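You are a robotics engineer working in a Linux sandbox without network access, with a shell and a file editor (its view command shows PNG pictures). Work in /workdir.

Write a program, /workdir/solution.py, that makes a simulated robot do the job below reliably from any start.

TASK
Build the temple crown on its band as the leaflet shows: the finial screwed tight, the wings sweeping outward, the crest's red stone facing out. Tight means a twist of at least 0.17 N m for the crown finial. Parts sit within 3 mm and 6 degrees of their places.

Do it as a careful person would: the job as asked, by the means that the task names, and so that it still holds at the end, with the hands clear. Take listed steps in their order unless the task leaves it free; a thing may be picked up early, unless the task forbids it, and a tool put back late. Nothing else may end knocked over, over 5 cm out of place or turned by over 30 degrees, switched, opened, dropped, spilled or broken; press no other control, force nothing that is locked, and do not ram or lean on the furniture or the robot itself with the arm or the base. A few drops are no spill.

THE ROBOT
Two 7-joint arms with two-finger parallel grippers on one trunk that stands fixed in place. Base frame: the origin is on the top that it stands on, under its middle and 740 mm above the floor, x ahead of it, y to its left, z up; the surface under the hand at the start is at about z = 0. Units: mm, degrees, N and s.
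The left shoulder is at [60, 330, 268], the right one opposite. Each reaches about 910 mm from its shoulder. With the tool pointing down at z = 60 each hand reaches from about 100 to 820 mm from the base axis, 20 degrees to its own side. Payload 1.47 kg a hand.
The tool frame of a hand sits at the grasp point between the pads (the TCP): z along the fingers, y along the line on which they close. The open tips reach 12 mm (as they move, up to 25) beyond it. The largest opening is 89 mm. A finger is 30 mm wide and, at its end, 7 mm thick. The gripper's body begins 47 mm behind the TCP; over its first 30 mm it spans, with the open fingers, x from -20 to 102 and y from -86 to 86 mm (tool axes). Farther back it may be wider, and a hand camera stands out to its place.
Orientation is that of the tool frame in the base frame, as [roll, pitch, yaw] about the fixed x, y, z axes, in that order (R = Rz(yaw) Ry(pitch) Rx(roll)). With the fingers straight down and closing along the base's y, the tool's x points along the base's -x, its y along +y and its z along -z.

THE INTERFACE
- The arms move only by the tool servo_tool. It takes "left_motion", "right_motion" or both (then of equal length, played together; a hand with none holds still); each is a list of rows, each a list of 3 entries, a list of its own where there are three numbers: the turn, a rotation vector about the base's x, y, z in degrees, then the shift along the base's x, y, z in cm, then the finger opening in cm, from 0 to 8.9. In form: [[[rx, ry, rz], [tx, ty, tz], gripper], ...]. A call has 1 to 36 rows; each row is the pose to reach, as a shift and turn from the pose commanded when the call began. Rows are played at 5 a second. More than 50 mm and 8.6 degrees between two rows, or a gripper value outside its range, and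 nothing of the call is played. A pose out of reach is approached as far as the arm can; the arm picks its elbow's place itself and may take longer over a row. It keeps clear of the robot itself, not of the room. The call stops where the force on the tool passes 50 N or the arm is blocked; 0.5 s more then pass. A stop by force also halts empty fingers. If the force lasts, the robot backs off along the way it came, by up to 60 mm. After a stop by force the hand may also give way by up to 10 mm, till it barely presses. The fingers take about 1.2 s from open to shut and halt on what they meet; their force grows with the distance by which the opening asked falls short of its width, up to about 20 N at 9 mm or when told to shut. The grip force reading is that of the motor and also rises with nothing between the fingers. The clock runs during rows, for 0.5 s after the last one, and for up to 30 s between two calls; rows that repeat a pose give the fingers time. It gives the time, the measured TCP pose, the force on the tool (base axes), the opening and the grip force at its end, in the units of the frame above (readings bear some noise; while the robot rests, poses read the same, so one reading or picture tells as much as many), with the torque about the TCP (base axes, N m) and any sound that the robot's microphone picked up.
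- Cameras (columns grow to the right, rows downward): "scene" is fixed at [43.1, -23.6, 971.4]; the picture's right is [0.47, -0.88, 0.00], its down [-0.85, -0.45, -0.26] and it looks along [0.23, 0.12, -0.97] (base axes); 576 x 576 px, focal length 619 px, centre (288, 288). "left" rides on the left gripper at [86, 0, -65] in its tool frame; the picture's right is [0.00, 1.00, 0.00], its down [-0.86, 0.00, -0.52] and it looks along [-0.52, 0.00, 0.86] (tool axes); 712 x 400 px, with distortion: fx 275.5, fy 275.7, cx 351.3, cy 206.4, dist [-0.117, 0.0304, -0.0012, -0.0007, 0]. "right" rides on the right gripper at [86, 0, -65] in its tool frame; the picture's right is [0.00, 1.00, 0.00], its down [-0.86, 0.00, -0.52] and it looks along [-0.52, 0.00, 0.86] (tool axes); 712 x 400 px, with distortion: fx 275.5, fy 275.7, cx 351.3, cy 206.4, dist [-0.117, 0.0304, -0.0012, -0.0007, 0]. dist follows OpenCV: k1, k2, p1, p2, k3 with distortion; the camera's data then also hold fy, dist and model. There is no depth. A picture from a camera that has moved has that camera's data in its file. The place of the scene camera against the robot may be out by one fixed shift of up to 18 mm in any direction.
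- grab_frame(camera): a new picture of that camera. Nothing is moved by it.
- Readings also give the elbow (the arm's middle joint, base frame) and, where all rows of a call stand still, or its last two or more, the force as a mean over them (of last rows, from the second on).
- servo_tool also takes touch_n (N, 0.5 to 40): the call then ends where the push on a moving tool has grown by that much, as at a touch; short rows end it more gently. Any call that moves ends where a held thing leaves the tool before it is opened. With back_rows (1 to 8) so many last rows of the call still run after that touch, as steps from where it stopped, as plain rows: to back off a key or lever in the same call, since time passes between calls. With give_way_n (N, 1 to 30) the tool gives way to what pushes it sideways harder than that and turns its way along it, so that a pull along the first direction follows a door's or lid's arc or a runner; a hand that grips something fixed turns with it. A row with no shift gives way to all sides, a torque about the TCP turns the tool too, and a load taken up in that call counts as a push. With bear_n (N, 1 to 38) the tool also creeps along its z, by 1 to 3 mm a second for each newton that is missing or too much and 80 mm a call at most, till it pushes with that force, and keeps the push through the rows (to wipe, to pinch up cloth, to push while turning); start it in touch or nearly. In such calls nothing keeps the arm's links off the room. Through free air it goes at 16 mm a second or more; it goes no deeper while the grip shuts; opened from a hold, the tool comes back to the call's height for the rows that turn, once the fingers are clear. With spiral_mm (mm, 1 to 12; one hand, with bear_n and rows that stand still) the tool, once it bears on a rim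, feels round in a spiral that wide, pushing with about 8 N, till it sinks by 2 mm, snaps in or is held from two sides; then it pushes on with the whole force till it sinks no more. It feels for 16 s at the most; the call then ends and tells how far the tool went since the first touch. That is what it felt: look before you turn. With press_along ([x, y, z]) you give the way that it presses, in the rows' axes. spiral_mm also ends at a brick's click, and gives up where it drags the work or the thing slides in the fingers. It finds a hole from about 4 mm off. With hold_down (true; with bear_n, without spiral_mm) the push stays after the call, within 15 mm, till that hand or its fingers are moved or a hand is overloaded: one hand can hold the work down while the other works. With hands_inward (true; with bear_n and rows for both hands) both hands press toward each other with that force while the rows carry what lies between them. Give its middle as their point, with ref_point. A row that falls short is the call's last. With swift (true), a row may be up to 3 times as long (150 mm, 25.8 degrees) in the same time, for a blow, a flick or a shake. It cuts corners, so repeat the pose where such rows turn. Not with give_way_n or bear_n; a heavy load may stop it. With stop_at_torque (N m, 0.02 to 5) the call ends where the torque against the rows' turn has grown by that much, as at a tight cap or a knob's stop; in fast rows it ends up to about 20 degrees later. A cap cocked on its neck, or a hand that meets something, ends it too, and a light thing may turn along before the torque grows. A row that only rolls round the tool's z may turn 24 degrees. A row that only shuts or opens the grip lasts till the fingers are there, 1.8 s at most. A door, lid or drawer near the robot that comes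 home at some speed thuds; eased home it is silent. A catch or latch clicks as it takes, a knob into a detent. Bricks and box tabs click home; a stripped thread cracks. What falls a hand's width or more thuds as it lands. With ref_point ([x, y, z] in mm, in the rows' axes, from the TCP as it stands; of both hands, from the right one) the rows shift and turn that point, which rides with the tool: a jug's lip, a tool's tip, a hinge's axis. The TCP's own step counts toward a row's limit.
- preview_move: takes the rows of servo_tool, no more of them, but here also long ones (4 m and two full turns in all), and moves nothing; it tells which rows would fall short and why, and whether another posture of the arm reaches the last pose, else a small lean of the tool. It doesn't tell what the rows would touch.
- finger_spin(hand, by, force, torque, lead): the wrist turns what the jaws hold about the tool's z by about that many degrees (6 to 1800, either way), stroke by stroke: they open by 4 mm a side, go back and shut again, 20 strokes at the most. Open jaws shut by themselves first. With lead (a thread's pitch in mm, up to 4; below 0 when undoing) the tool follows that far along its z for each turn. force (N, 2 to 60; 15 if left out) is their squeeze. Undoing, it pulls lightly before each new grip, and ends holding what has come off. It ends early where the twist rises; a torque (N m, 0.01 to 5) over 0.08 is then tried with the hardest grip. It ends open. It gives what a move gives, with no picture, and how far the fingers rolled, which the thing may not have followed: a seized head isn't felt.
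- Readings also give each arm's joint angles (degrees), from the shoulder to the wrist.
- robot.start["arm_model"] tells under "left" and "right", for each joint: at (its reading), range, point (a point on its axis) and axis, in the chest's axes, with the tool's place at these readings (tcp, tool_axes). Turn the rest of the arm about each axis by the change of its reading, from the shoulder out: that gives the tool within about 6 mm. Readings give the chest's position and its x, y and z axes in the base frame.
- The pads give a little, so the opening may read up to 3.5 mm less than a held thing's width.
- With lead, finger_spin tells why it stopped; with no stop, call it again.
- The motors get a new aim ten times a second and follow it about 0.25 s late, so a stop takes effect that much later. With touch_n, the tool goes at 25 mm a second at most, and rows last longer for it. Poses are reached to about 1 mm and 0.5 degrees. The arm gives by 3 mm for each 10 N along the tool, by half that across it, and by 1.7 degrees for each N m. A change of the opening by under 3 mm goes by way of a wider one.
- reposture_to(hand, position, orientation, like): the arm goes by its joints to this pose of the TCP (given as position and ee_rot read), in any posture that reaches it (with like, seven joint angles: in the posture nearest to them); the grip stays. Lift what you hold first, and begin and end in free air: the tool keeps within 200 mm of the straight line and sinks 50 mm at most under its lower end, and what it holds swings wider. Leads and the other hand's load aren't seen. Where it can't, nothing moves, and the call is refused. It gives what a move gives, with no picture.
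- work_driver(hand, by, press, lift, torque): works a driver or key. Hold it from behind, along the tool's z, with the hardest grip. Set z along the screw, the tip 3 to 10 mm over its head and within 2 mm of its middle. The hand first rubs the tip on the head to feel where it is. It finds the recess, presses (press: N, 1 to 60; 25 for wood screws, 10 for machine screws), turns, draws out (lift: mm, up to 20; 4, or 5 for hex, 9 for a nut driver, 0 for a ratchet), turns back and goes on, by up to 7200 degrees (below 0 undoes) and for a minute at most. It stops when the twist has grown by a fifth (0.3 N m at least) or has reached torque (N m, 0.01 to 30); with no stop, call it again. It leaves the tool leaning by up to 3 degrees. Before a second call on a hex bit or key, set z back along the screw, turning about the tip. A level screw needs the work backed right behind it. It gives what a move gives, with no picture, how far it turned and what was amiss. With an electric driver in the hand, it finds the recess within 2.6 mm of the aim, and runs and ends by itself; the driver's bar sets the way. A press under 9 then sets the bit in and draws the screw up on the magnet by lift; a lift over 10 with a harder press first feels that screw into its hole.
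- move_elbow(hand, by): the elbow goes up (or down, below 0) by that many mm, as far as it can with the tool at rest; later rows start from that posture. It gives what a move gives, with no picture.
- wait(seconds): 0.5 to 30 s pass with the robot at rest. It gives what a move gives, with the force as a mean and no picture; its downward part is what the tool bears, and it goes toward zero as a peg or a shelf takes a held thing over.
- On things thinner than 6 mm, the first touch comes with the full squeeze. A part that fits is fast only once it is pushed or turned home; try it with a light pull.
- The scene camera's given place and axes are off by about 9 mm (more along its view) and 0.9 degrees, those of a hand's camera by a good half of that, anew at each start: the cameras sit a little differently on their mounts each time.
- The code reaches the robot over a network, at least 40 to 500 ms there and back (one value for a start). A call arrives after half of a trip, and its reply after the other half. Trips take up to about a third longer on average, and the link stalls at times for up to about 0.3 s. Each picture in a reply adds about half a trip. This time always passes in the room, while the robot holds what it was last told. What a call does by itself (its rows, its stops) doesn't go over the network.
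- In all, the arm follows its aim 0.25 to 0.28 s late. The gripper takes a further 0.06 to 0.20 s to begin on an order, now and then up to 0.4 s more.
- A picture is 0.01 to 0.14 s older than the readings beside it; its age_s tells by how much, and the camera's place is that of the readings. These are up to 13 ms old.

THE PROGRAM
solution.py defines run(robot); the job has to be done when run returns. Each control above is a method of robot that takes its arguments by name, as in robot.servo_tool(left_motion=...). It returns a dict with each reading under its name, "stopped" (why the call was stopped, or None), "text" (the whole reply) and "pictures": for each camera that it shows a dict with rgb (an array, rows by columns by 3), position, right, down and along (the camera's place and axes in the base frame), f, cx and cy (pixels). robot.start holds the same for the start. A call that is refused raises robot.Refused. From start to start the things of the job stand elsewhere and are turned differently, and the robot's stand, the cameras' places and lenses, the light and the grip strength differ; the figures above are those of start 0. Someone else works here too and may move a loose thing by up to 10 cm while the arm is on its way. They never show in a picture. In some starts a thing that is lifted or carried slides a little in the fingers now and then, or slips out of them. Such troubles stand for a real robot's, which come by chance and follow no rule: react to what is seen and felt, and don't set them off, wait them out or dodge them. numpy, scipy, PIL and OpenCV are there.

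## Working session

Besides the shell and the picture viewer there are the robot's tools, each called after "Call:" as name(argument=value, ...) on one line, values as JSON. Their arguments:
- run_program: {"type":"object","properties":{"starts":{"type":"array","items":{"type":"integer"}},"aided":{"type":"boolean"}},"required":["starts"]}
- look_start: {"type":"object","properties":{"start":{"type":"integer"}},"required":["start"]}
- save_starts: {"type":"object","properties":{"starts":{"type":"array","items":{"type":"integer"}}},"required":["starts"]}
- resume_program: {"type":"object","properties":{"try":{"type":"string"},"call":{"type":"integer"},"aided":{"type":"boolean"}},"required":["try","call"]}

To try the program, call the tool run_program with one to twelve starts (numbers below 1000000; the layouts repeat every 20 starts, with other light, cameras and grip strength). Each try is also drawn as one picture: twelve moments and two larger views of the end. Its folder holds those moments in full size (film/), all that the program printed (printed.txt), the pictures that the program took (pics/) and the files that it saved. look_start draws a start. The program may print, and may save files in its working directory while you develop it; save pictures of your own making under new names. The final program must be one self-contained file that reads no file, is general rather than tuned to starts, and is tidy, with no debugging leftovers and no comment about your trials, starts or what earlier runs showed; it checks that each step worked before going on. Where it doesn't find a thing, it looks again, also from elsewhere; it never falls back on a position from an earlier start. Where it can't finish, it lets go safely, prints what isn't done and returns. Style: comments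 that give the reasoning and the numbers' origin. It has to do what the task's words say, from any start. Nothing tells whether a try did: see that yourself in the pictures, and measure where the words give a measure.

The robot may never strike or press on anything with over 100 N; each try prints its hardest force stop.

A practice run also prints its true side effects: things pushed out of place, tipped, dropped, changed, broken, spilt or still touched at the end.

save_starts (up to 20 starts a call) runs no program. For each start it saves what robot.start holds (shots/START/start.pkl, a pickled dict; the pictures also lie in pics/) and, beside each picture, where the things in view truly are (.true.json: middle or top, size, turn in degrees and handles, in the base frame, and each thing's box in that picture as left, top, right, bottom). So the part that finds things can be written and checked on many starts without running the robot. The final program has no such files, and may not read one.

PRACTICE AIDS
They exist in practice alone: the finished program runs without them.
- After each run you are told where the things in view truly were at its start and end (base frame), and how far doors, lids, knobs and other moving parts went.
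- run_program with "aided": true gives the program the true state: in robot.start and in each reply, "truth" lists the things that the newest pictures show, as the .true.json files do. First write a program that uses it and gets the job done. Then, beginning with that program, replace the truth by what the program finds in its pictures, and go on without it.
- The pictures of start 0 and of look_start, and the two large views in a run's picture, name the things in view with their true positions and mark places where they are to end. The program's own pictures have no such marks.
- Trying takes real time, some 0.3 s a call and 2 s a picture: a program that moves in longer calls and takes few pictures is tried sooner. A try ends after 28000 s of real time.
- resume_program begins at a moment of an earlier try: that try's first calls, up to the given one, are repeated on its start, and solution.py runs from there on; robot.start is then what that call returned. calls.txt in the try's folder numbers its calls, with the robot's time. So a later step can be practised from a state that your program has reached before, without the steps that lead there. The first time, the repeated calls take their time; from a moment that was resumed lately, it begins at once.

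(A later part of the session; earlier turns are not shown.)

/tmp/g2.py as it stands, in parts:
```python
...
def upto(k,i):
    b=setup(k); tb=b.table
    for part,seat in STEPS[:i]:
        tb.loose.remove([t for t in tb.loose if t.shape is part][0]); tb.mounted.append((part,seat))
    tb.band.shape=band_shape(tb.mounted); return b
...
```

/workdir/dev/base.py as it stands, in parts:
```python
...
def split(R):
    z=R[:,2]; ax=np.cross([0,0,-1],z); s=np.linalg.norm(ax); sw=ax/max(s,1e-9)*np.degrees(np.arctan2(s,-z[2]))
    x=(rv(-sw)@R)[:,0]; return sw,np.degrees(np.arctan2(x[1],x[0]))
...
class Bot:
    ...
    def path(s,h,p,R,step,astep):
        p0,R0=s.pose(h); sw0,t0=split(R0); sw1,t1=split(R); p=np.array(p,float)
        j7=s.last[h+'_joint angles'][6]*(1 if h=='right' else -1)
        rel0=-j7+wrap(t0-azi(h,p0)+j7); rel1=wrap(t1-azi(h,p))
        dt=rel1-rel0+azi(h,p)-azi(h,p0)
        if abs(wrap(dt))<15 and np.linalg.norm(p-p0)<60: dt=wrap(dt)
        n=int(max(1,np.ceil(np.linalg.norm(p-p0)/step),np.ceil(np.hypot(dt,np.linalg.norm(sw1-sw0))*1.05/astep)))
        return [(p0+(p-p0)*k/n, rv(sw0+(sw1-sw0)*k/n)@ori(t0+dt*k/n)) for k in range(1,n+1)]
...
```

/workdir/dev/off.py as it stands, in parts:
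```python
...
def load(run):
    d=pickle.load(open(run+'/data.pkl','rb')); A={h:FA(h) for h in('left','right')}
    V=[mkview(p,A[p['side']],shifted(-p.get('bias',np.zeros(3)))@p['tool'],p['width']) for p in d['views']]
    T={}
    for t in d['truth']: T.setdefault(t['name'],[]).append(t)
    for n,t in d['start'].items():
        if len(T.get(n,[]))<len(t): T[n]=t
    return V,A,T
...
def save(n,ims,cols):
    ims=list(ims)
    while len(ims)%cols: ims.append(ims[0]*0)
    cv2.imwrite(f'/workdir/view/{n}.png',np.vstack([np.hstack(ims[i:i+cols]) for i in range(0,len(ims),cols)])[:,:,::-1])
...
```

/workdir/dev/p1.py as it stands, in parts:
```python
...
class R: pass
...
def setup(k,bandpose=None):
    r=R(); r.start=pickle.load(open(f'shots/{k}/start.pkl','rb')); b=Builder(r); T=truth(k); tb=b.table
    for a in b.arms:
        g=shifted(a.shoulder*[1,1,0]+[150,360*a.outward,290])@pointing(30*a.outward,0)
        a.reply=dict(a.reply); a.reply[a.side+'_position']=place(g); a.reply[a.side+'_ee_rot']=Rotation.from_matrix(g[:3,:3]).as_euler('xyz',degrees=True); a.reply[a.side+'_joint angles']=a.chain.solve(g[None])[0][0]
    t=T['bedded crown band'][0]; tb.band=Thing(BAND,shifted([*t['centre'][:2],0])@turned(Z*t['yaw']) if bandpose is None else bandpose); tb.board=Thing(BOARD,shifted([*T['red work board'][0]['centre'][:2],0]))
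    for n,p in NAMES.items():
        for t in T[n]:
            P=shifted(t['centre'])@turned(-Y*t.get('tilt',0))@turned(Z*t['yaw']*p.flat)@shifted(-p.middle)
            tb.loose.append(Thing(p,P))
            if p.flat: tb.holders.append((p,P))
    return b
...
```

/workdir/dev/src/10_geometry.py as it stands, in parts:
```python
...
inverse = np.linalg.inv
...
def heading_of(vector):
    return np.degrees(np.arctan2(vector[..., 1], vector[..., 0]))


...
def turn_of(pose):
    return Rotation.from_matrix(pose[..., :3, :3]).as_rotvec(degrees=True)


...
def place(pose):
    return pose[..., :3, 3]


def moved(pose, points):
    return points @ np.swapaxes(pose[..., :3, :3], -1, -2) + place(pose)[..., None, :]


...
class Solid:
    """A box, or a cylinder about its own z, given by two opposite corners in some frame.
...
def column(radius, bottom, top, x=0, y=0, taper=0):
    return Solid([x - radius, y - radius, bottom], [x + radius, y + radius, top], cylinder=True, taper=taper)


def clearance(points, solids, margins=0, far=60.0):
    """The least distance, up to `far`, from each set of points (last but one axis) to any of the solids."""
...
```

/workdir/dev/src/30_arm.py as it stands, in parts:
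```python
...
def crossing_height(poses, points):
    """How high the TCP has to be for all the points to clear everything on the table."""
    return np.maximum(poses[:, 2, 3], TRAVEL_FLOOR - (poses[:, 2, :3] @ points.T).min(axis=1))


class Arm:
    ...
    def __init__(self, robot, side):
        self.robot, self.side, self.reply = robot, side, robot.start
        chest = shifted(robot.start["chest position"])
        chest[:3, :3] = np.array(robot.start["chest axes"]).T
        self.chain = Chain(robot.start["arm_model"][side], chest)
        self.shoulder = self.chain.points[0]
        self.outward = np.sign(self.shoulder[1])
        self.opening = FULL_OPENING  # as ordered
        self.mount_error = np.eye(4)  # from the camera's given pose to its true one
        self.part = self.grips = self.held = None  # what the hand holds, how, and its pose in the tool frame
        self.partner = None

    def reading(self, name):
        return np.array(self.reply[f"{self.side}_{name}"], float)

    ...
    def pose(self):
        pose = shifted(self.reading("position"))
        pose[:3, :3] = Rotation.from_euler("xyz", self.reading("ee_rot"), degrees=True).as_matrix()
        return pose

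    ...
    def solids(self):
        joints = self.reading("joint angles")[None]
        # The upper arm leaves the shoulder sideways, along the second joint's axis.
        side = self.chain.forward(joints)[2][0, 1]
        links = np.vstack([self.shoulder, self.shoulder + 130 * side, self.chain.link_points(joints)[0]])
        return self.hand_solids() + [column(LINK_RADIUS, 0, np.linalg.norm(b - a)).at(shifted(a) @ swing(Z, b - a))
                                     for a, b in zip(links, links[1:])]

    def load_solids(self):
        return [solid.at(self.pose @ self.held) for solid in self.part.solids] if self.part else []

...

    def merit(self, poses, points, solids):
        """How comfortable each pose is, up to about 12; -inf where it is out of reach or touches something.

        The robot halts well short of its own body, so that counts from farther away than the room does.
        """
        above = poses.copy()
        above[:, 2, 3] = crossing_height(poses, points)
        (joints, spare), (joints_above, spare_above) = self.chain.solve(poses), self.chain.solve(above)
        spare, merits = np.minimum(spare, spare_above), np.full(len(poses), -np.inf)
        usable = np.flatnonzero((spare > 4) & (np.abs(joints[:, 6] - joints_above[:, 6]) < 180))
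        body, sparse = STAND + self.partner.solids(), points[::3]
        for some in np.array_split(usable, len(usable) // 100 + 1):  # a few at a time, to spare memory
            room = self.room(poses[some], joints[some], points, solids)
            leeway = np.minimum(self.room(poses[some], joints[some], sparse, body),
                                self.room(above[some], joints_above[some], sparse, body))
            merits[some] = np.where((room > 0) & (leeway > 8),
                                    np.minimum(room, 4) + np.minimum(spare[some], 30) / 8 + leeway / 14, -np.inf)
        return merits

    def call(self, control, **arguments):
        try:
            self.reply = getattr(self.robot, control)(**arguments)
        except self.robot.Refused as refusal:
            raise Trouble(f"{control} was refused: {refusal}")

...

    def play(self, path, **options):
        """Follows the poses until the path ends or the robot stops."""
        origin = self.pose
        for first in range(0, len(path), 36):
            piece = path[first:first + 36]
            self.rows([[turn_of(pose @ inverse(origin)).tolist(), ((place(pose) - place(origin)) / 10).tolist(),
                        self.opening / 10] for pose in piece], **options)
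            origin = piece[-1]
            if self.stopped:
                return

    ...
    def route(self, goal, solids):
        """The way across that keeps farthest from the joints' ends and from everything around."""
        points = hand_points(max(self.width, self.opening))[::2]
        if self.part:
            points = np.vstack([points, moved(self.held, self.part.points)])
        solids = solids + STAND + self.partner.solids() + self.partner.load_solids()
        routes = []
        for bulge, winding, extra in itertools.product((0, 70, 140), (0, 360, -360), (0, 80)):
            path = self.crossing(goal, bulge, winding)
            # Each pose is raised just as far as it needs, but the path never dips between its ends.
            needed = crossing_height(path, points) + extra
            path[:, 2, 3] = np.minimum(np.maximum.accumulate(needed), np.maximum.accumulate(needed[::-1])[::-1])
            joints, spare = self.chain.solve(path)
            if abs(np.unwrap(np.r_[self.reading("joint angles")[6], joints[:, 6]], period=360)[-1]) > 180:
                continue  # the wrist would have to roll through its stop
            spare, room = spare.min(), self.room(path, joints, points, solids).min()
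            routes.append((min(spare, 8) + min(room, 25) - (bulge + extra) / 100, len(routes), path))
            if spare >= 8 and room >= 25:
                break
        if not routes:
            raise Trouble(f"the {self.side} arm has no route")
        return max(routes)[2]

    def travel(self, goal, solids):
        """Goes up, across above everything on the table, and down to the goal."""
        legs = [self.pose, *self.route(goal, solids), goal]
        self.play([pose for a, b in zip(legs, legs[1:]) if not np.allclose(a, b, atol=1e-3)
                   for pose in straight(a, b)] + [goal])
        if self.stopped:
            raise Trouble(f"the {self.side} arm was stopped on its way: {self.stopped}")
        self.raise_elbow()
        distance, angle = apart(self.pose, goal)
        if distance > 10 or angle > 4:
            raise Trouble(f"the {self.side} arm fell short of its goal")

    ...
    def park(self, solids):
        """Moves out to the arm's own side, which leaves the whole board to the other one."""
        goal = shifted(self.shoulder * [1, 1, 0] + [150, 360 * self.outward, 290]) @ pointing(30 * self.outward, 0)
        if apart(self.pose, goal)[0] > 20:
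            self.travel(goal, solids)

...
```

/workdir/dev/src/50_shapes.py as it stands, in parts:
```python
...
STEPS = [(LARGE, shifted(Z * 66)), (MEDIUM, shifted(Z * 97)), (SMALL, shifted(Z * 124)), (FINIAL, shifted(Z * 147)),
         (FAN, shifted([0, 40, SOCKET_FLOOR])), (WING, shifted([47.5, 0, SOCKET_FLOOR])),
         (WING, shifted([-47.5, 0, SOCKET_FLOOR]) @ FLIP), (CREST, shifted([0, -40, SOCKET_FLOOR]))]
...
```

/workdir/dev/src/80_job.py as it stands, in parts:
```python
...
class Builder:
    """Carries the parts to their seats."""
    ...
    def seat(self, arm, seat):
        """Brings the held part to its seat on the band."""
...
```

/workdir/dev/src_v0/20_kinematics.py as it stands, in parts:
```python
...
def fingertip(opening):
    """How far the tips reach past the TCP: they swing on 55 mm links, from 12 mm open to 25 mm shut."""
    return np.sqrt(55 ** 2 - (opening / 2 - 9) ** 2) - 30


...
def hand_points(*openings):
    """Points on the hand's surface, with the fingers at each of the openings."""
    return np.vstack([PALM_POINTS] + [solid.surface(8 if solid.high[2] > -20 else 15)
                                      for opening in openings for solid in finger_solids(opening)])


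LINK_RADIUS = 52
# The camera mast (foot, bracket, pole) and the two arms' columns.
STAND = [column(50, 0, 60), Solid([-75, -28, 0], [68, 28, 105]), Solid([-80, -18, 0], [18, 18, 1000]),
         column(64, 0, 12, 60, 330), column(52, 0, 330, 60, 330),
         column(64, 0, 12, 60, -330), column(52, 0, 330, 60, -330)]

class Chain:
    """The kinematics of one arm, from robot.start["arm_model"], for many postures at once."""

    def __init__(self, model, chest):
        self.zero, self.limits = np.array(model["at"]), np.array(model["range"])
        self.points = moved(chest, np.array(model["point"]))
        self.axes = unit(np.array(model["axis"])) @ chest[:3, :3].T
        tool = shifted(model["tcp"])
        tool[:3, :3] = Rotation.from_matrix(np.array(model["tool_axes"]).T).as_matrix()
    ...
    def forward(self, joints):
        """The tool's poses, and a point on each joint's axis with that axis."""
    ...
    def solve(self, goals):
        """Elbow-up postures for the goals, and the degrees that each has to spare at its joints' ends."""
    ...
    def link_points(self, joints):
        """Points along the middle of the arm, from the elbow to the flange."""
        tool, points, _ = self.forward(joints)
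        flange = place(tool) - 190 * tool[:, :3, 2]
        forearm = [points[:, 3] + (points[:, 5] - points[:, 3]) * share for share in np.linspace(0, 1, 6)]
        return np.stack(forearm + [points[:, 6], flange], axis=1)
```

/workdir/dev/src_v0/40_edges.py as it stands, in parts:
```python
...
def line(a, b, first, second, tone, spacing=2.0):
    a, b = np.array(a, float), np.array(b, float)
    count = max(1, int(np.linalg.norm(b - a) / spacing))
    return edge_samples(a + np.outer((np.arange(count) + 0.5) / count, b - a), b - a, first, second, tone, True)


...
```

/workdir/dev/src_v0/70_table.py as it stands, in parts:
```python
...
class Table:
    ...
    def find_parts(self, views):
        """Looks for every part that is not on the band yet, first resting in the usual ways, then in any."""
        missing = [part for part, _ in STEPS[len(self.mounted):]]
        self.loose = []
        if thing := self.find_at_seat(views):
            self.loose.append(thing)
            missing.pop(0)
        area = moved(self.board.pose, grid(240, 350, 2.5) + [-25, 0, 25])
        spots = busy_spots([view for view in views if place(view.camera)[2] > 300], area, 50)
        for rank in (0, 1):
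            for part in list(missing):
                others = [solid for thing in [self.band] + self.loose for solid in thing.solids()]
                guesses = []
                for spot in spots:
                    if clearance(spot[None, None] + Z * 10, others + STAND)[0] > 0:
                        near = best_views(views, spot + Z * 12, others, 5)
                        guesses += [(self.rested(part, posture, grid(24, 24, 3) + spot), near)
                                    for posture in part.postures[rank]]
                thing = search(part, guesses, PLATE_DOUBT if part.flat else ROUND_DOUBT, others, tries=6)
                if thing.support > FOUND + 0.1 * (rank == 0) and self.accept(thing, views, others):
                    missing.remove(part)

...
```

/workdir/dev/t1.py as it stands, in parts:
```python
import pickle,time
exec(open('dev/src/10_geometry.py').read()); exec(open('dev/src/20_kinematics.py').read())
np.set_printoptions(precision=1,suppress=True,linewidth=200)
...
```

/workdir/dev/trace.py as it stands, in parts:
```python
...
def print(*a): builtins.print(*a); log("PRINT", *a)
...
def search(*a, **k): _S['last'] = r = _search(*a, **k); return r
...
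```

```bash
cd /workdir; cat > /tmp/g4.py <<'E'
exec(open('/workdir/dev/p1.py').read().split("if __name__")[0])
import re,collections
d=pickle.load(open('runs/014_start11/probe.pkl','rb')); r=R(); r.start=d['start']; b=Builder(r); left,right=b.arms; left.reply=d['reply']
P=np.array([o[0] for o in d['out']]); j,sp=right.chain.solve(P); pts=hand_points(20)[::3]
parts={'mast':STAND[:3],'own':STAND[5:]}
L={}
for n,s in parts.items():
    L[n+'h']=clearance(moved(P,pts),s,0); L[n+'l']=clearance(right.chain.link_points(j),s,LINK_RADIUS)
rows=[]
for k,(g,n,t) in enumerate(d['out']):
    m=re.search(r'row ([\d, to-]+) \(row (\d+): ([^;]*); short by ([\d.]+) mm and ([\d.]+)',t)
    if not m: rows.append((k,'ok' if 'REF' not in t else 'ref',0,0,0)); continue
    last=str(n) in re.findall(r'\d+',m[1])
    rows.append((k,m[3][:32]+(' L' if last else ' mid')+(' alt' if 'another' in t else ''),int(m[2])-n,float(m[4]),float(m[5])))
print(collections.Counter(x[1] for x in rows).most_common())
print([o[2] for o in d['out']][:3])
ok=np.array([x[1]=='ok' for x in rows])
lee=np.min([L[n] for n in L],axis=0)
for n in L:
    oth=np.min([L[m] for m in L if m[:3]!=n[:3]],axis=0)
    print(n,' '.join('%d:%d/%d'%(a,ok[m].sum(),m.sum()) for a in range(-40,50,10) for m in [(L[n]>=a)&(L[n]<a+10)&(L[n]<=lee)&(sp>2)]))
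print('spare',' '.join('%d:%d/%d'%(a,ok[m].sum(),m.sum()) for a in range(-8,12,2) for m in [(sp>=a)&(sp<a+2)&(lee>-5)]))
pickle.dump((P,j,sp,L,rows),open('/tmp/g4.pkl','wb'))
E
python3 /tmp/g4.py
```

```text
[('ok', 291), ("the arm would meet the robot's b L", 104), ("the arm would meet the robot's b L alt", 18), ('the arm would meet the other arm L', 18), ('joint 2, 4 at its end (1 is at t L alt', 8), ('joint 2, 7 at its end (1 is at t L alt', 6), ('the arm would meet the other arm L alt', 2), ('joint 7 at its end (1 is at the  L alt', 2), ('joint 4 at its end (1 is at the  L', 1)]
["right hand would fall short: row 5 (row 5: the arm would meet the robot's body; short by 33.0 mm and 0.0 degrees; no clear posture reaches the last pose from here; it does with the tool turned by [-2.0, 14.0, 4.0] degrees about the base axes)", 'every row is in reach', 'every row is in reach']
masth -40:0/0 -30:0/2 -20:2/3 -10:7/8 0:16/18 10:18/21 20:3/4 30:0/0 40:0/0
mastl -40:4/11 -30:5/11 -20:7/12 -10:10/14 0:11/14 10:9/14 20:11/19 30:0/0 40:0/0
ownh -40:0/0 -30:0/1 -20:0/6 -10:0/12 0:0/6 10:0/5 20:0/1 30:0/0 40:0/0
ownl -40:0/0 -30:0/0 -20:3/4 -10:13/15 0:29/36 10:40/42 20:22/26 30:2/2 40:0/0
spare -8:0/0 -6:0/0 -4:1/1 -2:1/3 0:9/10 2:26/34 4:32/38 6:34/40 8:12/21 10:2/5
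```

```bash
cd /workdir; cat > /tmp/g5.py <<'E'
exec(open('/workdir/dev/p1.py').read().split("if __name__")[0])
P,j,sp,L,rows=pickle.load(open('/tmp/g4.pkl','rb'))
import matplotlib; matplotlib.use('Agg'); import matplotlib.pyplot as plt
E
python3 /tmp/g5.py 2>&1 | tail -1; cat > /tmp/g5.py <<'E'
exec(open('/workdir/dev/p1.py').read().split("if __name__")[0])
P,j,sp,L,rows=pickle.load(open('/tmp/g4.pkl','rb'))
d=pickle.load(open('runs/014_start11/probe.pkl','rb')); r=R(); r.start=d['start']; b=Builder(r); left,right=b.arms
kind=np.array([0 if x[1]=='ok' else 1 if 'body' in x[1] or "robot's" in x[1] else 2 if 'other' in x[1] else 3 for x in rows])
col=[(0,160,0),(255,0,0),(0,0,255),(200,0,200)]
def sc(x,y,m,xr,yr):
    im=np.full((500,500,3),255,'u1'); f=lambda v,r:int((v-r[0])/(r[1]-r[0])*500)
    for v in range(-100,300,10): 
        cv2.line(im,(f(v,xr),0),(f(v,xr),500),(0,0,0) if v==0 else (225,)*3); cv2.line(im,(0,500-f(v,yr)),(500,500-f(v,yr)),(0,0,0) if v==0 else (225,)*3)
    for a,c,k in zip(x[m],y[m],kind[m]): cv2.circle(im,(f(a,xr),500-f(c,yr)),4,col[k],-1)
    return im
pts=hand_points(20); H=moved(P,pts); lp=right.chain.link_points(j)
ownh=clearance(H,STAND[5:],0,150.); ownl=clearance(lp,STAND[5:],52,150.); mh=clearance(H,STAND[:3],0,150.); ml=clearance(lp,STAND[:3],52,150.)
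near=np.minimum(mh,ml)<45
save('f1',[sc(ownh,ownl,~near,(-30,120),(-30,120)),sc(mh,ml,near&(ownh>50),(-40,110),(-40,110)),sc(ownh,sp,~near,(-30,120),(-10,40))],3)
for k in np.flatnonzero(near&(kind>0)&(ownh>50))[:45]: print(place(P[k]).round(),j[k].round(),'mh %.0f ml %.0f'%(mh[k],ml[k]),rows[k][1:])
E
python3 /tmp/g5.py
```

```text
ModuleNotFoundError: No module named 'matplotlib'
[106. 130. 110.] [ 84.   6.   0. 132.   1.  39. -16.] mh 76 ml 23 ('the arm would meet the other arm L alt', -1, 33.0, 6.0)
[211. 132. 100.] [ 89.  47.  -4.  77. -26. 101. -30.] mh 122 ml 4 ('the arm would meet the other arm L', -1, 54.0, 18.0)
[102. -48.  46.] [111.  -3.   1. 166. -79.  52. -22.] mh -21 ml 25 ("the arm would meet the robot's b L", -1, 9.0, 54.0)
[159. 112. 143.] [ 95.  25.  -2. 103. -29.  85. 144.] mh 84 ml -25 ('the arm would meet the other arm L', -1, 48.0, 9.0)
[178. -35.  48.] [ 98.   6.  -1. 156. -71.  56. 157.] mh -10 ml -29 ("the arm would meet the robot's b L", 0, 150.0, 0.0)
[191.  13.  66.] [  78.   -5.    0.  160. -105.   30.  -37.] mh 11 ml 23 ('joint 2, 7 at its end (1 is at t L alt', 0, 143.0, 0.0)
[167.  84.  61.] [ 98.  15.  -3. 137. -68.  52. -36.] mh 5 ml -39 ("the arm would meet the robot's b L", 0, 35.0, 0.0)
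[ 182. -128.  168.] [100. -13.   1. 153. -40.  88. 151.] mh 31 ml -16 ("the arm would meet the robot's b L", 0, 40.0, 0.0)
[106.  11. 124.] [ 68. -28.  15. 171. -59.  11. -95.] mh 1 ml 3 ("the arm would meet the robot's b L alt", 0, 73.0, 0.0)
[196.  94. 107.] [ 87.  34.  -2.  95. -23.  91. 153.] mh 88 ml 14 ('the arm would meet the other arm L', -1, 41.0, 12.0)
[ 97. 126.  46.] [  71.   13.   11.  138. -143.   11.  -32.] mh -24 ml -4 ("the arm would meet the robot's b L", 0, 106.0, 0.0)
[286.  67.  67.] [ 88.  31.  -5. 115. -52.  74. 147.] mh 110 ml 19 ("the arm would meet the robot's b L alt", -1, 30.0, 9.0)
[147. 147. 154.] [ 94.  39.  -3.  79. -23. 102. -31.] mh 122 ml -26 ('the arm would meet the other arm L', -1, 82.0, 24.0)
[135.  87.  47.] [ 92.  30.  -2. 109. -20.  73. 156.] mh 33 ml -13 ("the arm would meet the robot's b L alt", -1, 45.0, 10.0)
[123. 133.  50.] [ 86.  57.  -1.  65.  -5. 107.  -6.] mh 85 ml 17 ('the arm would meet the other arm L', -1, 73.0, 16.0)
[123. -56. 147.] [101. -51.  11. 185. -75.  47. 123.] mh 37 ml 73 ('joint 4 at its end (1 is at the  L', 0, 61.0, 0.0)
[142. -67.  63.] [ 61. -12. -16. 188. -39. -29.  -1.] mh 42 ml 109 ('joint 2, 4 at its end (1 is at t L alt', 0, 95.0, 0.0)
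[239.  27.  50.] [ 87.  35.  -4. 109. -33.  84. -25.] mh 81 ml 21 ('the arm would meet the other arm L alt', -1, 15.0, 7.0)
[262. 138. 167.] [ 84.  49.  -4.  65. -30. 112. -37.] mh 150 ml 28 ('the arm would meet the other arm L', -1, 24.0, 9.0)
[165. 112. 155.] [ 80.  -8.   2. 148. -86.  25. -66.] mh 21 ml -2 ("the arm would meet the robot's b L alt", -1, 1.0, 5.0)
[114. 124. 146.] [84. 27. -0. 94. -2. 89. -3.] mh 81 ml 22 ('the arm would meet the other arm L', -1, 44.0, 8.0)
[  99. -187.  134.] [108.  -9.   0. 153. -20.  90. -13.] mh 31 ml -1 ("the arm would meet the robot's b L", -1, 12.0, 4.0)
[174. 114. 161.] [ 92.  23.  -2. 102. -29.  86. -38.] mh 103 ml -14 ('the arm would meet the other arm L', -1, 41.0, 14.0)
[123.  20.  77.] [101.  -3.   0. 159. -85.  48. 148.] mh -21 ml -36 ("the arm would meet the robot's b L", 0, 76.0, 0.0)
[ 91. 111.  52.] [90. 42. -1. 89. -5. 90. -7.] mh 53 ml -4 ('the arm would meet the other arm L', -1, 70.0, 15.0)
[ 90.  59. 147.] [  85.  -18.    5.  156.  -39.   27. -104.] mh -15 ml -39 ("the arm would meet the robot's b L alt", 0, 52.0, 0.0)
[102.   6. 107.] [  71.    0.   -0.  139.   22.   62. -146.] mh 4 ml 89 ("the arm would meet the robot's b L alt", -1, 1.0, 4.0)
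[ 270. -373.  162.] [-68. -75.  -9. 188.  45.  82.  67.] mh 150 ml 14 ("the arm would meet the robot's b L alt", 0, 72.0, 0.0)
[143.  56. 147.] [ 89.  19.  -1. 108. -17.  89. -22.] mh 62 ml -2 ('the arm would meet the other arm L', -1, 16.0, 4.0)
[257. 112. 168.] [ 87.  17.  -3. 113. -44.  74. -50.] mh 137 ml 21 ('the arm would meet the other arm L', -1, 5.0, 2.0)
[103. -75.  43.] [ 87.  -8.   1. 160. -18.  43. -28.] mh -27 ml -5 ("the arm would meet the robot's b L", 0, 32.0, 0.0)
[120.  64.  81.] [84. 34. -0. 97. -4. 93. -5.] mh 33 ml 24 ('the arm would meet the other arm L', -1, 29.0, 6.0)
[131.  80. 170.] [ 93.  21.  -1. 102. -19.  93. -26.] mh 67 ml -22 ('the arm would meet the other arm L', -1, 34.0, 10.0)
[183.  89.  98.] [ 88.  22.  -2. 112. -24.  74. -33.] mh 66 ml 13 ('the arm would meet the other arm L', -1, 8.0, 3.0)
[ 95. -17.  89.] [ 87. -19.   5. 165. -39.  31. -79.] mh -8 ml -21 ('joint 2, 7 at its end (1 is at t L alt', -1, 2.0, 7.0)
[123. -73.  51.] [ 93.  -5.   1. 158. -36.  50. 148.] mh -11 ml -31 ("the arm would meet the robot's b L", 0, 28.0, 0.0)
[145.  76. 169.] [  82.  -12.    2.  144.  -25.   40. -106.] mh 9 ml 21 ('joint 7 at its end (1 is at the  L alt', -1, 0.0, 3.0)
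[118.  -9. 113.] [ 86. -21.   5. 162. -40.  36. -79.] mh -1 ml -22 ('joint 2, 7 at its end (1 is at t L alt', -1, 3.0, 9.0)
[ 148. -156.  109.] [105. -10.   1. 160. -35.  78. 159.] mh 36 ml 8 ("the arm would meet the robot's b L", 0, 57.0, 0.0)
[153. -69.  42.] [ 81. -14.   2. 172. -86.  30. -39.] mh 10 ml 43 ('joint 2, 7 at its end (1 is at t L alt', -1, 3.0, 10.0)
[ 96. -20.  40.] [ 91.  -3.   1. 157. -33.  35. 131.] mh -18 ml -34 ("the arm would meet the robot's b L", 0, 6.0, 0.0)
[168.  46. 118.] [  76.  -14.   -3.  158. -118.   16.  -48.] mh 15 ml 31 ("the arm would meet the robot's b L alt", 0, 102.0, 0.0)
[132. 109.  60.] [ 91.  49.  -2.  79. -14. 101. -16.] mh 73 ml -12 ('the arm would meet the other arm L', -1, 73.0, 19.0)
[171.  77. 111.] [  77.   -4.    1.  147.  -28.   28. -110.] mh 22 ml 55 ('joint 7 at its end (1 is at the  L alt', 0, 9.0, 1.0)
[157. -58. 135.] [104. -10.   1. 155. -51.  72. -34.] mh -9 ml -34 ("the arm would meet the robot's b L", -1, 8.0, 4.0)
```

View /workdir/view/f1.png

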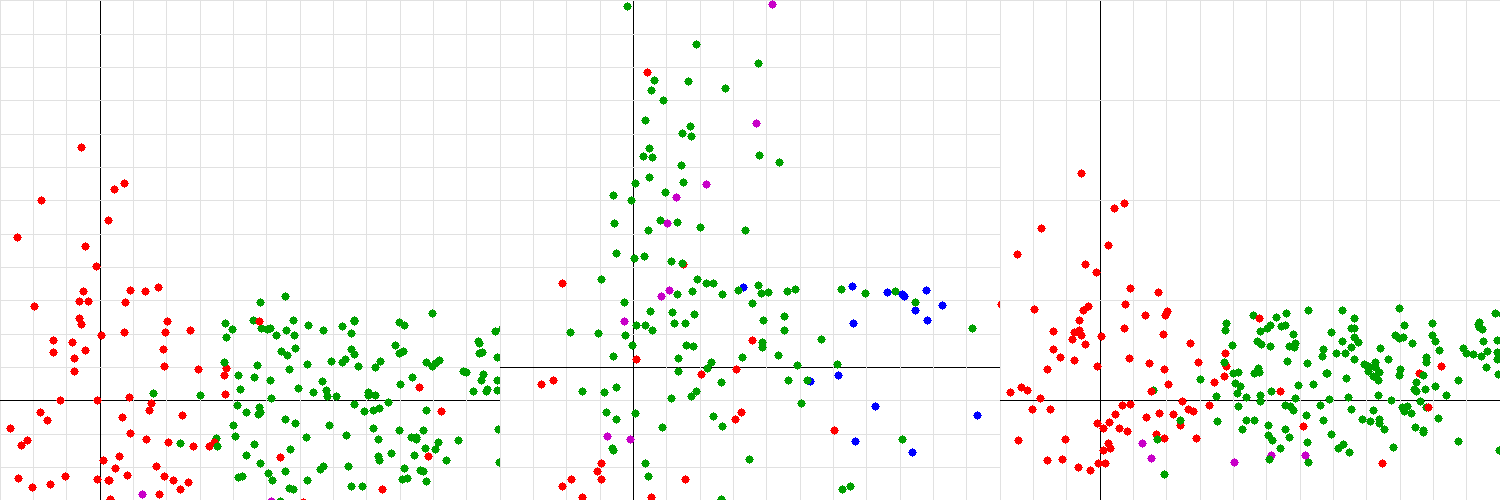

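```bash
cd /workdir; cat > /tmp/g6.py <<'E'
exec(open('/tmp/g5.py').read().split("save('f1'")[0])
left.reply=d['reply']; oh=clearance(H,STAND[3:5]+left.solids(),0,200.); ol=clearance(lp,STAND[3:5]+left.solids(),52,200.)
tool,pt,ax=right.chain.forward(j)
print(right.chain.points, left.reading('joint angles'), left.reading('position'))
for k in np.flatnonzero((kind==2)|((oh<120)&(kind==0))): print(place(P[k]).round(),'oh %.0f ol %.0f mh %.0f ml %.0f'%(oh[k],ol[k],mh[k],ml[k]),j[k].round(),rows[k][1:])
print([o[2] for k,o in enumerate(d['out']) if kind[k]==2][:2])
E
python3 /tmp/g6.py
```

```text
[[  59.93 -329.98  267.9 ]
 [  59.93 -329.98  267.9 ]
 [   5.31 -519.6   484.5 ]
 [  47.3  -501.98  510.5 ]
 [ 330.72 -301.57  563.6 ]
 [ 330.72 -301.57  563.6 ]
 [ 388.   -251.64  466.6 ]] [-54.  -17.7 -11.9 124.4  -3.6  73.  -34.3] [208.7 689.3 290. ]
[107.  70. 152.] oh 115 ol 151 mh 39 ml 22 [ 84.  -5.   0. 136.  -3.  52. -49.] ('ok', 0, 0, 0)
[106. 130. 110.] oh 50 ol 111 mh 76 ml 23 [ 84.   6.   0. 132.   1.  39. -16.] ('the arm would meet the other arm L alt', -1, 33.0, 6.0)
[211. 132. 100.] oh 37 ol -14 mh 122 ml 4 [ 89.  47.  -4.  77. -26. 101. -30.] ('the arm would meet the other arm L', -1, 54.0, 18.0)
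[165. 120. 146.] oh 96 ol 92 mh 81 ml -22 [ 93.   9.  -2. 124. -42.  61. -55.] ('ok', 0, 0, 0)
[159. 112. 143.] oh 54 ol 29 mh 84 ml -25 [ 95.  25.  -2. 103. -29.  85. 144.] ('the arm would meet the other arm L', -1, 48.0, 9.0)
[201. 105.  62.] oh 86 ol 68 mh 63 ml -37 [ 98.  31.  -5. 115. -49.  72. 146.] ('ok', 0, 0, 0)
[196.  94. 107.] oh 70 ol 32 mh 88 ml 14 [ 87.  34.  -2.  95. -23.  91. 153.] ('the arm would meet the other arm L', -1, 41.0, 12.0)
[ 96. 136.  44.] oh 82 ol 95 mh 39 ml 8 [  88.   16.   -1.  131.   -8.   31. -105.] ('ok', 0, 0, 0)
[147. 147. 154.] oh 1 ol -33 mh 122 ml -26 [ 94.  39.  -3.  79. -23. 102. -31.] ('the arm would meet the other arm L', -1, 82.0, 24.0)
[123. 133.  50.] oh 4 ol -28 mh 85 ml 17 [ 86.  57.  -1.  65.  -5. 107.  -6.] ('the arm would meet the other arm L', -1, 73.0, 16.0)
[239.  27.  50.] oh 135 ol 91 mh 81 ml 21 [ 87.  35.  -4. 109. -33.  84. -25.] ('the arm would meet the other arm L alt', -1, 15.0, 7.0)
[262. 138. 167.] oh 70 ol 7 mh 150 ml 28 [ 84.  49.  -4.  65. -30. 112. -37.] ('the arm would meet the other arm L', -1, 24.0, 9.0)
[114. 124. 146.] oh 25 ol 22 mh 81 ml 22 [84. 27. -0. 94. -2. 89. -3.] ('the arm would meet the other arm L', -1, 44.0, 8.0)
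[174. 114. 161.] oh 56 ol 29 mh 103 ml -14 [ 92.  23.  -2. 102. -29.  86. -38.] ('the arm would meet the other arm L', -1, 41.0, 14.0)
[ 91. 111.  52.] oh 27 ol -8 mh 53 ml -4 [90. 42. -1. 89. -5. 90. -7.] ('the arm would meet the other arm L', -1, 70.0, 15.0)
[143.  56. 147.] oh 92 ol 65 mh 62 ml -2 [ 89.  19.  -1. 108. -17.  89. -22.] ('the arm would meet the other arm L', -1, 16.0, 4.0)
[257. 112. 168.] oh 103 ol 75 mh 137 ml 21 [ 87.  17.  -3. 113. -44.  74. -50.] ('the arm would meet the other arm L', -1, 5.0, 2.0)
[120.  64.  81.] oh 75 ol 41 mh 33 ml 24 [84. 34. -0. 97. -4. 93. -5.] ('the arm would meet the other arm L', -1, 29.0, 6.0)
[131.  80. 170.] oh 69 ol 43 mh 67 ml -22 [ 93.  21.  -1. 102. -19.  93. -26.] ('the arm would meet the other arm L', -1, 34.0, 10.0)
[183.  89.  98.] oh 79 ol 63 mh 66 ml 13 [ 88.  22.  -2. 112. -24.  74. -33.] ('the arm would meet the other arm L', -1, 8.0, 3.0)
[182.  96. 132.] oh 109 ol 95 mh 65 ml -36 [ 96.  14.  -2. 123. -47.  70. 137.] ('ok', 0, 0, 0)
[132. 109.  60.] oh 21 ol -21 mh 73 ml -12 [ 91.  49.  -2.  79. -14. 101. -16.] ('the arm would meet the other arm L', -1, 73.0, 19.0)
[174.  90. 131.] oh 83 ol 54 mh 88 ml 23 [ 85.  23.  -1. 103. -16.  84. 156.] ('the arm would meet the other arm L', -1, 16.0, 4.0)
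[177.  75.  41.] oh 76 ol 38 mh 66 ml 24 [ 84.  43.  -2.  91. -14.  92. -15.] ('the arm would meet the other arm L', -1, 28.0, 8.0)
[ 94. 139.  42.] oh 74 ol 80 mh 52 ml -4 [ 91.  19.  -2. 126. -14.  37. 113.] ('ok', 0, 0, 0)
[102. 112. 164.] oh 109 ol 121 mh 63 ml 24 [ 84.  -1.  -0. 129.   3.  51. 112.] ('ok', 0, 0, 0)
[ 91. 138. 166.] oh 75 ol 85 mh 85 ml 20 [ 85.   6.   0. 120.   4.  57.  43.] ('ok', 0, 0, 0)
[188. 118. 125.] oh 93 ol 73 mh 93 ml 19 [ 86.  15.  -2. 116. -26.  63. 131.] ('the arm would meet the other arm L', 0, 85.0, 0.0)
['right hand would fall short: row 4, 5 (row 4: the arm would meet the other arm; short by 33.0 mm and 6.0 degrees; another posture of the arm reaches the last pose)', 'right hand would fall short: row 5, 6 (row 5: the arm would meet the other arm; short by 54.0 mm and 18.0 degrees; no clear posture reaches the last pose from here; it does with the tool turned by [11.0, 22.0, -17.0] degrees about the base axes)']
```

```bash
cd /workdir; python3 - <<'E'
p='dev/src/20_kinematics.py'; s=open(p).read()
a=s.index('# The camera mast (foot'); b=s.index('class Chain:')
s=s[:a]+'''MAST = [column(50, 0, 60), Solid([-75, -28, 0], [68, 28, 105]), Solid([-80, -18, 0], [18, 18, 1000])]  # of the scene camera


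'''+s[b:]
open(p,'w').write(s)
p='dev/src/30_arm.py'; s=open(p).read()
s=s.replace('''        self.outward = np.sign(self.shoulder[1])
''','''        self.outward = np.sign(self.shoulder[1])
        self.column = column(LINK_RADIUS, 0, self.shoulder[2] + 62, *self.shoulder[:2])
''')
a=s.index('    def merit('); b=s.index('    def call(')
s=s[:a]+'''    def leeway(self, poses, joints, points):
        """How far hand and links stay out of the room that the robot, by preview_move, keeps round its own body."""
        hand, links = moved(poses, points[::3]), self.chain.link_points(joints)
        other = [self.partner.column] + self.partner.solids()
        return np.min([np.minimum(clearance(hand, solids, hand_gap), clearance(links, solids, link_gap))
                       for solids, hand_gap, link_gap in ((MAST, 5, 55), ([self.column], 40, 40), (other, 50, 100))], 0)

    def merit(self, poses, points, solids):
        """How comfortable each pose is, up to 12; -inf where it is out of reach or touches something."""
        above = poses.copy()
        above[:, 2, 3] = crossing_height(poses, points)
        (joints, spare), (joints_above, spare_above) = self.chain.solve(poses), self.chain.solve(above)
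        spare, merits = np.minimum(spare, spare_above), np.full(len(poses), -np.inf)
        usable = np.flatnonzero((spare > 1) & (np.abs(joints[:, 6] - joints_above[:, 6]) < 180))
        for some in np.array_split(usable, len(usable) // 100 + 1):  # a few at a time, to spare memory
            room = self.room(poses[some], joints[some], points, solids)
            leeway = np.minimum(self.leeway(poses[some], joints[some], points),
                                self.leeway(above[some], joints_above[some], points))
            shares = np.clip([room / 4, spare[some] / 25, leeway / 40], 0, 1)
            merits[some] = np.where(shares.min(axis=0) > 0, 4 * np.sqrt(shares).sum(axis=0), -np.inf)
        return merits

'''+s[b:]
s=s.replace('''    def play(self, path, **options):
        """Follows the poses until the path ends or the robot stops."""
        origin = self.pose
        for first in range(0, len(path), 36):
            piece = path[first:first + 36]
            self.rows([[turn_of(pose @ inverse(origin)).tolist(), ((place(pose) - place(origin)) / 10).tolist(),
                        self.opening / 10] for pose in piece], **options)
''','''    def rows_for(self, path, origin):
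        return [[turn_of(pose @ inverse(origin)).tolist(), ((place(pose) - place(origin)) / 10).tolist(),
                 self.opening / 10] for pose in path]

    def play(self, path, **options):
        """Follows the poses until the path ends or the robot stops."""
        origin = self.pose
        for first in range(0, len(path), 36):
            piece = path[first:first + 36]
            self.rows(self.rows_for(piece, origin), **options)
''')
s=s.replace('''        solids = solids + STAND + self.partner.solids() + self.partner.load_solids()
        routes = []''','''        solids, routes = solids + self.partner.load_solids(), []''')
s=s.replace('''            spare, room = spare.min(), self.room(path, joints, points, solids).min()
''','''            spare = spare.min()
            room = min(self.room(path, joints, points, solids).min(), self.leeway(path, joints, points).min())
''')
s=s.replace('''    def travel(self, goal, solids):''','''    def reaches(self, goal, opening, solids):
        """Asks the robot itself, which knows its body better than the model here does."""
        route = self.route(goal, solids)
        rows = self.rows_for([*route[::-len(route) // 30][::-1], goal], self.pose)
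        reply = self.robot.preview_move(**{self.side + "_motion": [[turn, shift, opening / 10] for turn, shift, _ in rows]})
        return "fall short" not in reply["text"]

    def travel(self, goal, solids):''')
s=s.replace('[150, 360 * self.outward, 290]','[170, 440 * self.outward, 290]')
open(p,'w').write(s)
p='dev/src/70_table.py'; s=open(p).read()
s=s.replace("others + STAND)[0] > 0","others + MAST + [arm.column for arm in self.arms])[0] > 0")
open(p,'w').write(s)
p='dev/p1.py'; s=open(p).read()
s=s.replace('[150,360*a.outward,290]','[170,440*a.outward,290]')
open(p,'w').write(s)
E
(python3 dev/p1.py 0 > /tmp/a.txt & python3 dev/p1.py 1 > /tmp/b.txt; wait); cat /tmp/a.txt /tmp/b.txt | sort -n
```

```text
 0  | l(-0,0,54)h90 t-20 12/12 2s | r(6,0,41)h0 t-10 11/12 3s | r(7,-0,41)h180 t+50 11/12 1s | r(-8,-0,54)h180 t-30 12/9 2s
 1  | l(-0,0,54)h90 t-20 12/12 2s | r(7,-0,41)h180 t+40 11/11 3s | r(7,0,41)h0 t-40 10/12 1s | r(-8,-0,54)h180 t-40 12/9 2s
 2  | l(-0,0,54)h90 t-20 12/12 2s | r(7,-0,41)h180 t+50 11/12 3s | r(6,0,41)h0 t-10 8/12 2s | r(-8,-0,54)h180 t-30 11/8 2s
 3  | l(-0,0,54)h90 t-20 12/12 2s | r(6,0,41)h0 t-10 11/12 3s | r(7,-0,41)h180 t+50 11/12 1s | r(-8,-0,54)h180 t-30 12/9 2s
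 4  | l(-0,0,54)h90 t-20 12/9 2s | r(6,0,41)h0 t-10 8/12 3s | r(7,-0,41)h180 t+50 11/11 1s | r(-8,0,54)h0 t+30 10/9 2s
 5  | r(-0,0,54)h90 t-20 12/12 2s | r(14,0,51)h0 t-30 10/12 2s | r(20,0,51)h0 t+0 10/10 1s | NONE crest
 6  | l(-0,0,54)h90 t-20 12/12 3s | r(7,-0,41)h180 t+40 11/12 2s | r(7,-0,41)h180 t+50 11/12 1s | r(-8,-0,54)h180 t-40 12/9 2s
 7  | l(-0,0,54)h90 t-20 12/12 3s | r(20,0,51)h0 t+0 10/11 2s | r(14,0,51)h0 t-30 10/12 1s | r(-8,-0,54)h180 t-40 12/9 2s
 8  | r(-0,0,54)h90 t-20 12/11 3s | r(6,0,41)h0 t-10 10/12 3s | r(7,-0,41)h180 t+40 10/9 1s | r(-8,-0,54)h180 t-30 12/8 2s
 9  | r(-0,0,54)h90 t-20 12/12 2s | r(6,0,41)h0 t-10 10/12 2s | r(6,0,41)h0 t-10 7/12 1s | r(-8,-0,54)h180 t-30 12/9 2s
10  | l(-0,0,54)h90 t-20 12/12 2s | r(6,0,41)h0 t-10 11/12 3s | r(6,0,41)h0 t-10 8/12 1s | r(-8,-0,54)h180 t-30 12/9 2s
11  | r(-0,0,54)h90 t-20 12/12 2s | NONE wing | r(14,0,51)h0 t-30 10/12 1s | NONE crest
12  | l(-0,0,54)h90 t-20 12/10 2s | r(14,0,51)h0 t-30 10/12 2s | r(7,-0,40)h180 t+60 10/11 2s | r(-8,0,54)h0 t+30 10/9 2s
13  | r(-0,0,54)h90 t-20 12/12 2s | r(6,0,41)h0 t-10 10/12 3s | r(6,0,41)h0 t-10 7/10 1s | r(-8,0,54)h0 t+30 11/8 2s
14  | l(-0,0,54)h90 t-20 12/12 2s | r(7,-0,41)h180 t+40 11/12 2s | r(7,-0,41)h180 t+40 10/12 1s | r(-8,-0,54)h180 t-40 12/9 2s
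15  | r(-20,0,75)h0 t+20 12/12 2s | r(7,-0,41)h180 t+40 11/10 3s | r(7,0,41)h0 t-40 10/12 2s | NONE crest
16  | l(-0,0,54)h90 t-20 12/12 2s | r(7,-0,41)h180 t+40 11/11 3s | r(7,-0,41)h180 t+50 11/12 2s | r(-8,-0,54)h180 t-40 12/9 2s
17  | r(-0,0,54)h90 t-20 12/12 2s | r(6,0,41)h0 t-20 11/12 2s | r(7,0,41)h0 t-40 11/11 1s | r(13,-0,49)h180 t+40 8/8 1s
18  | l(-0,0,54)h90 t-20 12/12 3s | r(6,0,41)h0 t-10 11/12 2s | r(7,-0,41)h180 t+50 11/12 1s | r(-8,-0,54)h180 t-30 12/9 2s
19  | r(-0,0,54)h90 t-20 12/11 2s | r(7,-0,41)h180 t+40 11/12 2s | r(7,-0,41)h180 t+50 11/12 1s | r(-13,0,49)h180 t-40 8/9 2s
```

```bash
cd /workdir; cat > /tmp/g3.py <<'E'
exec(open('/tmp/g2.py').read().split("if __name__=='__main__':\n  for")[0])
def why(arm,T,pts,solids):
    above=T.copy(); above[:,2,3]=crossing_height(T,pts)
    (j,sp),(ja,spa)=arm.chain.solve(T),arm.chain.solve(above)
    return np.minimum(sp,spa),arm.room(T,j,pts,solids),np.minimum(arm.leeway(T,j,pts),arm.leeway(above,ja,pts))
for k,i in ((5,7),(11,5),(11,7),(15,7)):
    b=upto(k,i); tb=b.table; part,seat=STEPS[i]; print(k,part.name,place(tb.band.pose),heading_of(tb.band.pose[:3,0]))
    th=[t for t in tb.loose if t.shape is part][0]
    for G in part.grips:
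      for arm in b.arms:
        sol=tb.solids(without=th)
        rg=np.array(why(arm,tb.band.pose@seat@G.poses,hand_points(G.width),sol)); rp=np.array(why(arm,th.pose@G.poses,hand_points(G.approach,G.width),sol))
        for n in np.argsort(-rg.min(0))[:4]:
            g=G.poses[n]
            if rg[:,n].min()>-15: print('  ',arm.side[0],G.width,'(%.0f,%.0f,%.0f)h%.0f t%.0f'%(*moved(g,Z*(fingertip(G.width)-10))[0],heading_of(g[:3,0]),np.degrees(np.arctan2(g[2,0],-g[2,2]))),'goal',rg[:,n].round(1),'pick',rp[:,n].round(1))
E
python3 /tmp/g3.py
```

```text
5 crest [246. -83.   0.] 13.999999999999998
   l 4 (13,-0,50)h180 t30 goal [45.1  0.6 52.8] pick [ -46.8   20.5 -139.3]
   l 4 (13,0,50)h0 t-30 goal [70.9  0.6 60. ] pick [ -46.8   11.4 -139.3]
   l 4 (7,0,53)h180 t30 goal [45.6  0.4 49.8] pick [ -42.2   22.8 -137.4]
   l 4 (7,0,53)h0 t-30 goal [70.4  0.4 60. ] pick [ -42.2   14.9 -137.4]
   r 4 (13,-0,50)h180 t30 goal [11.   0.6 60. ] pick [-10.   20.5 -40.5]
   r 4 (13,0,50)h0 t-30 goal [44.7  0.6 60. ] pick [-10.   11.4 -40.5]
   r 4 (7,0,53)h180 t30 goal [11.3  0.4 60. ] pick [-10.4  22.8 -41.9]
   r 4 (7,0,53)h0 t-30 goal [43.7  0.4 60. ] pick [-10.4  14.9 -41.9]
   l 38.4 (0,0,36)h90 t10 goal [ 2.7 -2.1  4.3] pick [  82.2   11.2 -108.5]
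   l 38.4 (-0,7,37)h-90 t-10 goal [68.9 -3.  -2. ] pick [  78.5   11.2 -102. ]
   l 38.4 (0,0,36)h-90 t-10 goal [70.5 -1.9 -4. ] pick [  79.2   11.2 -108.5]
   l 38.4 (-0,-7,36)h90 t0 goal [ 4.3 -4.  21.5] pick [ 83.3  12.5 -92.6]
   r 38.4 (0,2,42)h90 t70 goal [ 9.9  5.7 60. ] pick [ -3.6  10.8 -51.3]
   r 38.4 (-0,-4,30)h90 t60 goal [15.8  4.7 60. ] pick [ -8.4   3.5 -54.1]
   r 38.4 (0,0,36)h90 t70 goal [ 8.6  4.6 60. ] pick [ -1.6   5.2 -53.1]
   r 38.4 (-0,-2,29)h90 t70 goal [ 7.3  4.5 60. ] pick [  0.2   3.5 -54.9]
11 wing [ 167. -112.    0.] -105.00000000000001
   l 4 (6,0,40)h180 t-20 goal [33.7 -4.7  6.3] pick [27.2  9.6 -8.8]
   l 4 (19,-0,53)h180 t-30 goal [43.8 -5.   1. ] pick [ 37.6  11.9 -10.6]
   l 4 (18,-0,54)h180 t-40 goal [41.5 -5.8  2.2] pick [55.2  4.   0.1]
   l 4 (13,0,50)h180 t-30 goal [43.  -6.7  6.3] pick [38.2  6.7 -4.9]
   r 4 (6,0,50)h180 t0 goal [ 2.4 -1.1 10.9] pick [ 9.3 26.5 37.6]
   r 4 (13,0,50)h180 t0 goal [ 1.3 -1.8  8.5] pick [ 8.6 26.5 34.2]
   r 4 (13,0,50)h0 t10 goal [ 6.2 -2.8 -1.5] pick [13.7 22.8 57.4]
   r 4 (6,0,49)h180 t-10 goal [10.4 -3.6 41.1] pick [14.4 19.6 59.4]
11 crest [ 167. -112.    0.] -105.00000000000001
   l 4 (-13,0,50)h0 t30 goal [27.4  0.6 33.1] pick [ 52.8  -8.8 -82.3]
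   l 4 (-13,0,50)h180 t-30 goal [27.4  0.6 33.1] pick [ 23.5 -13.1 -47.7]
   l 4 (-7,0,53)h180 t-30 goal [28.1  0.4 30.9] pick [ 23.  -11.3 -53.2]
   l 4 (-7,0,53)h0 t30 goal [28.1  0.4 30.9] pick [ 54.1  -5.8 -86.9]
   r 4 (-13,0,50)h180 t-30 goal [38.5  0.6 39.6] pick [ 13.3 -13.1  39.3]
   r 4 (-7,0,53)h180 t-30 goal [37.5  0.4 42.9] pick [ 12.5 -11.3  34.2]
   r 4 (-12,0,49)h180 t-40 goal [46.7  0.3 32.7] pick [ 20.1 -30.1  45.3]
   r 4 (11,-0,59)h180 t-60 goal [56.3  0.3 23.2] pick [ 29.6 -40.6  34.5]
   l 38.4 (0,-7,34)h-90 t-10 goal [43.  -1.6  7.8] pick [  79.8    4.1 -106.9]
   l 38.4 (0,0,36)h-90 t-10 goal [43.5 -1.9 13.3] pick [  79.1    5.4 -108.1]
   l 38.4 (0,0,36)h90 t10 goal [43.5 -2.1 13.3] pick [  82.3    5.4 -108.3]
   l 38.4 (-0,7,37)h-90 t-10 goal [44.  -3.  18.8] pick [  78.5    5.6 -101.7]
   r 38.4 (0,-7,33)h-90 t-20 goal [11.8  4.1 16.8] pick [-18.1  -5.4 -74. ]
   r 38.4 (0,-6,32)h-90 t-30 goal [15.3  3.4  1. ] pick [-26.2  -3.1 -73.9]
   r 38.4 (0,0,36)h-90 t-30 goal [14.9 -0.6  3.4] pick [-25.8  -3.2 -73.6]
   r 38.4 (0,0,36)h90 t30 goal [14.9 -0.6  3.5] pick [-25.8  -3.2 -73.6]
15 crest [163. -89.   0.] -178.0
   l 4 (-13,0,50)h180 t-30 goal [51.   0.6 60. ] pick [ 23.5 -12.  -47.6]
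   l 4 (-13,0,50)h0 t30 goal [37.2  0.6 60. ] pick [ 52.8  -3.3 -82.3]
   l 4 (-7,0,53)h0 t30 goal [37.9  0.4 60. ] pick [ 54.1  -0.4 -87. ]
   l 4 (-7,0,53)h180 t-30 goal [50.4  0.4 60. ] pick [ 23.   -9.2 -53.1]
   r 4 (-13,0,50)h180 t-30 goal [36.7  0.6 60. ] pick [ 13.3 -12.   39.2]
   r 4 (-13,0,50)h0 t30 goal [28.6  0.6 60. ] pick [13.3 -3.3 28. ]
   r 4 (-7,0,53)h0 t30 goal [29.4  0.4 60. ] pick [12.5 -0.4 26.1]
   r 4 (-7,0,53)h180 t-30 goal [36.   0.4 60. ] pick [12.5 -9.2 34.1]
   l 38.4 (0,-7,33)h-90 t-20 goal [15.   4.1 23.6] pick [ 81.1   8.7 -95.5]
   l 38.4 (0,-6,32)h-90 t-30 goal [12.   3.4 19.8] pick [  81.6    6.9 -100.1]
   l 38.4 (0,-5,31)h-90 t-40 goal [ 7.7  3.3 17.6] pick [ 78.5   4.  -99.8]
   l 38.4 (-0,-5,31)h90 t40 goal [ 7.7  2.6 20.3] pick [ 53.3   4.  -98.7]
   r 38.4 (0,-7,33)h-90 t-20 goal [38.2  4.1 23.6] pick [-18.1   8.7 -73.9]
   r 38.4 (0,-4,30)h-90 t-50 goal [64.5  3.9 17.5] pick [ -3.1  -0.8 -76.3]
   r 38.4 (0,0,36)h-90 t-60 goal [54.2  3.5 17.5] pick [-10.1 -15.1 -59.4]
   r 38.4 (-0,-4,30)h90 t50 goal [ 3.5  3.9 17.1] pick [ -3.1   3.5 -76.3]
```

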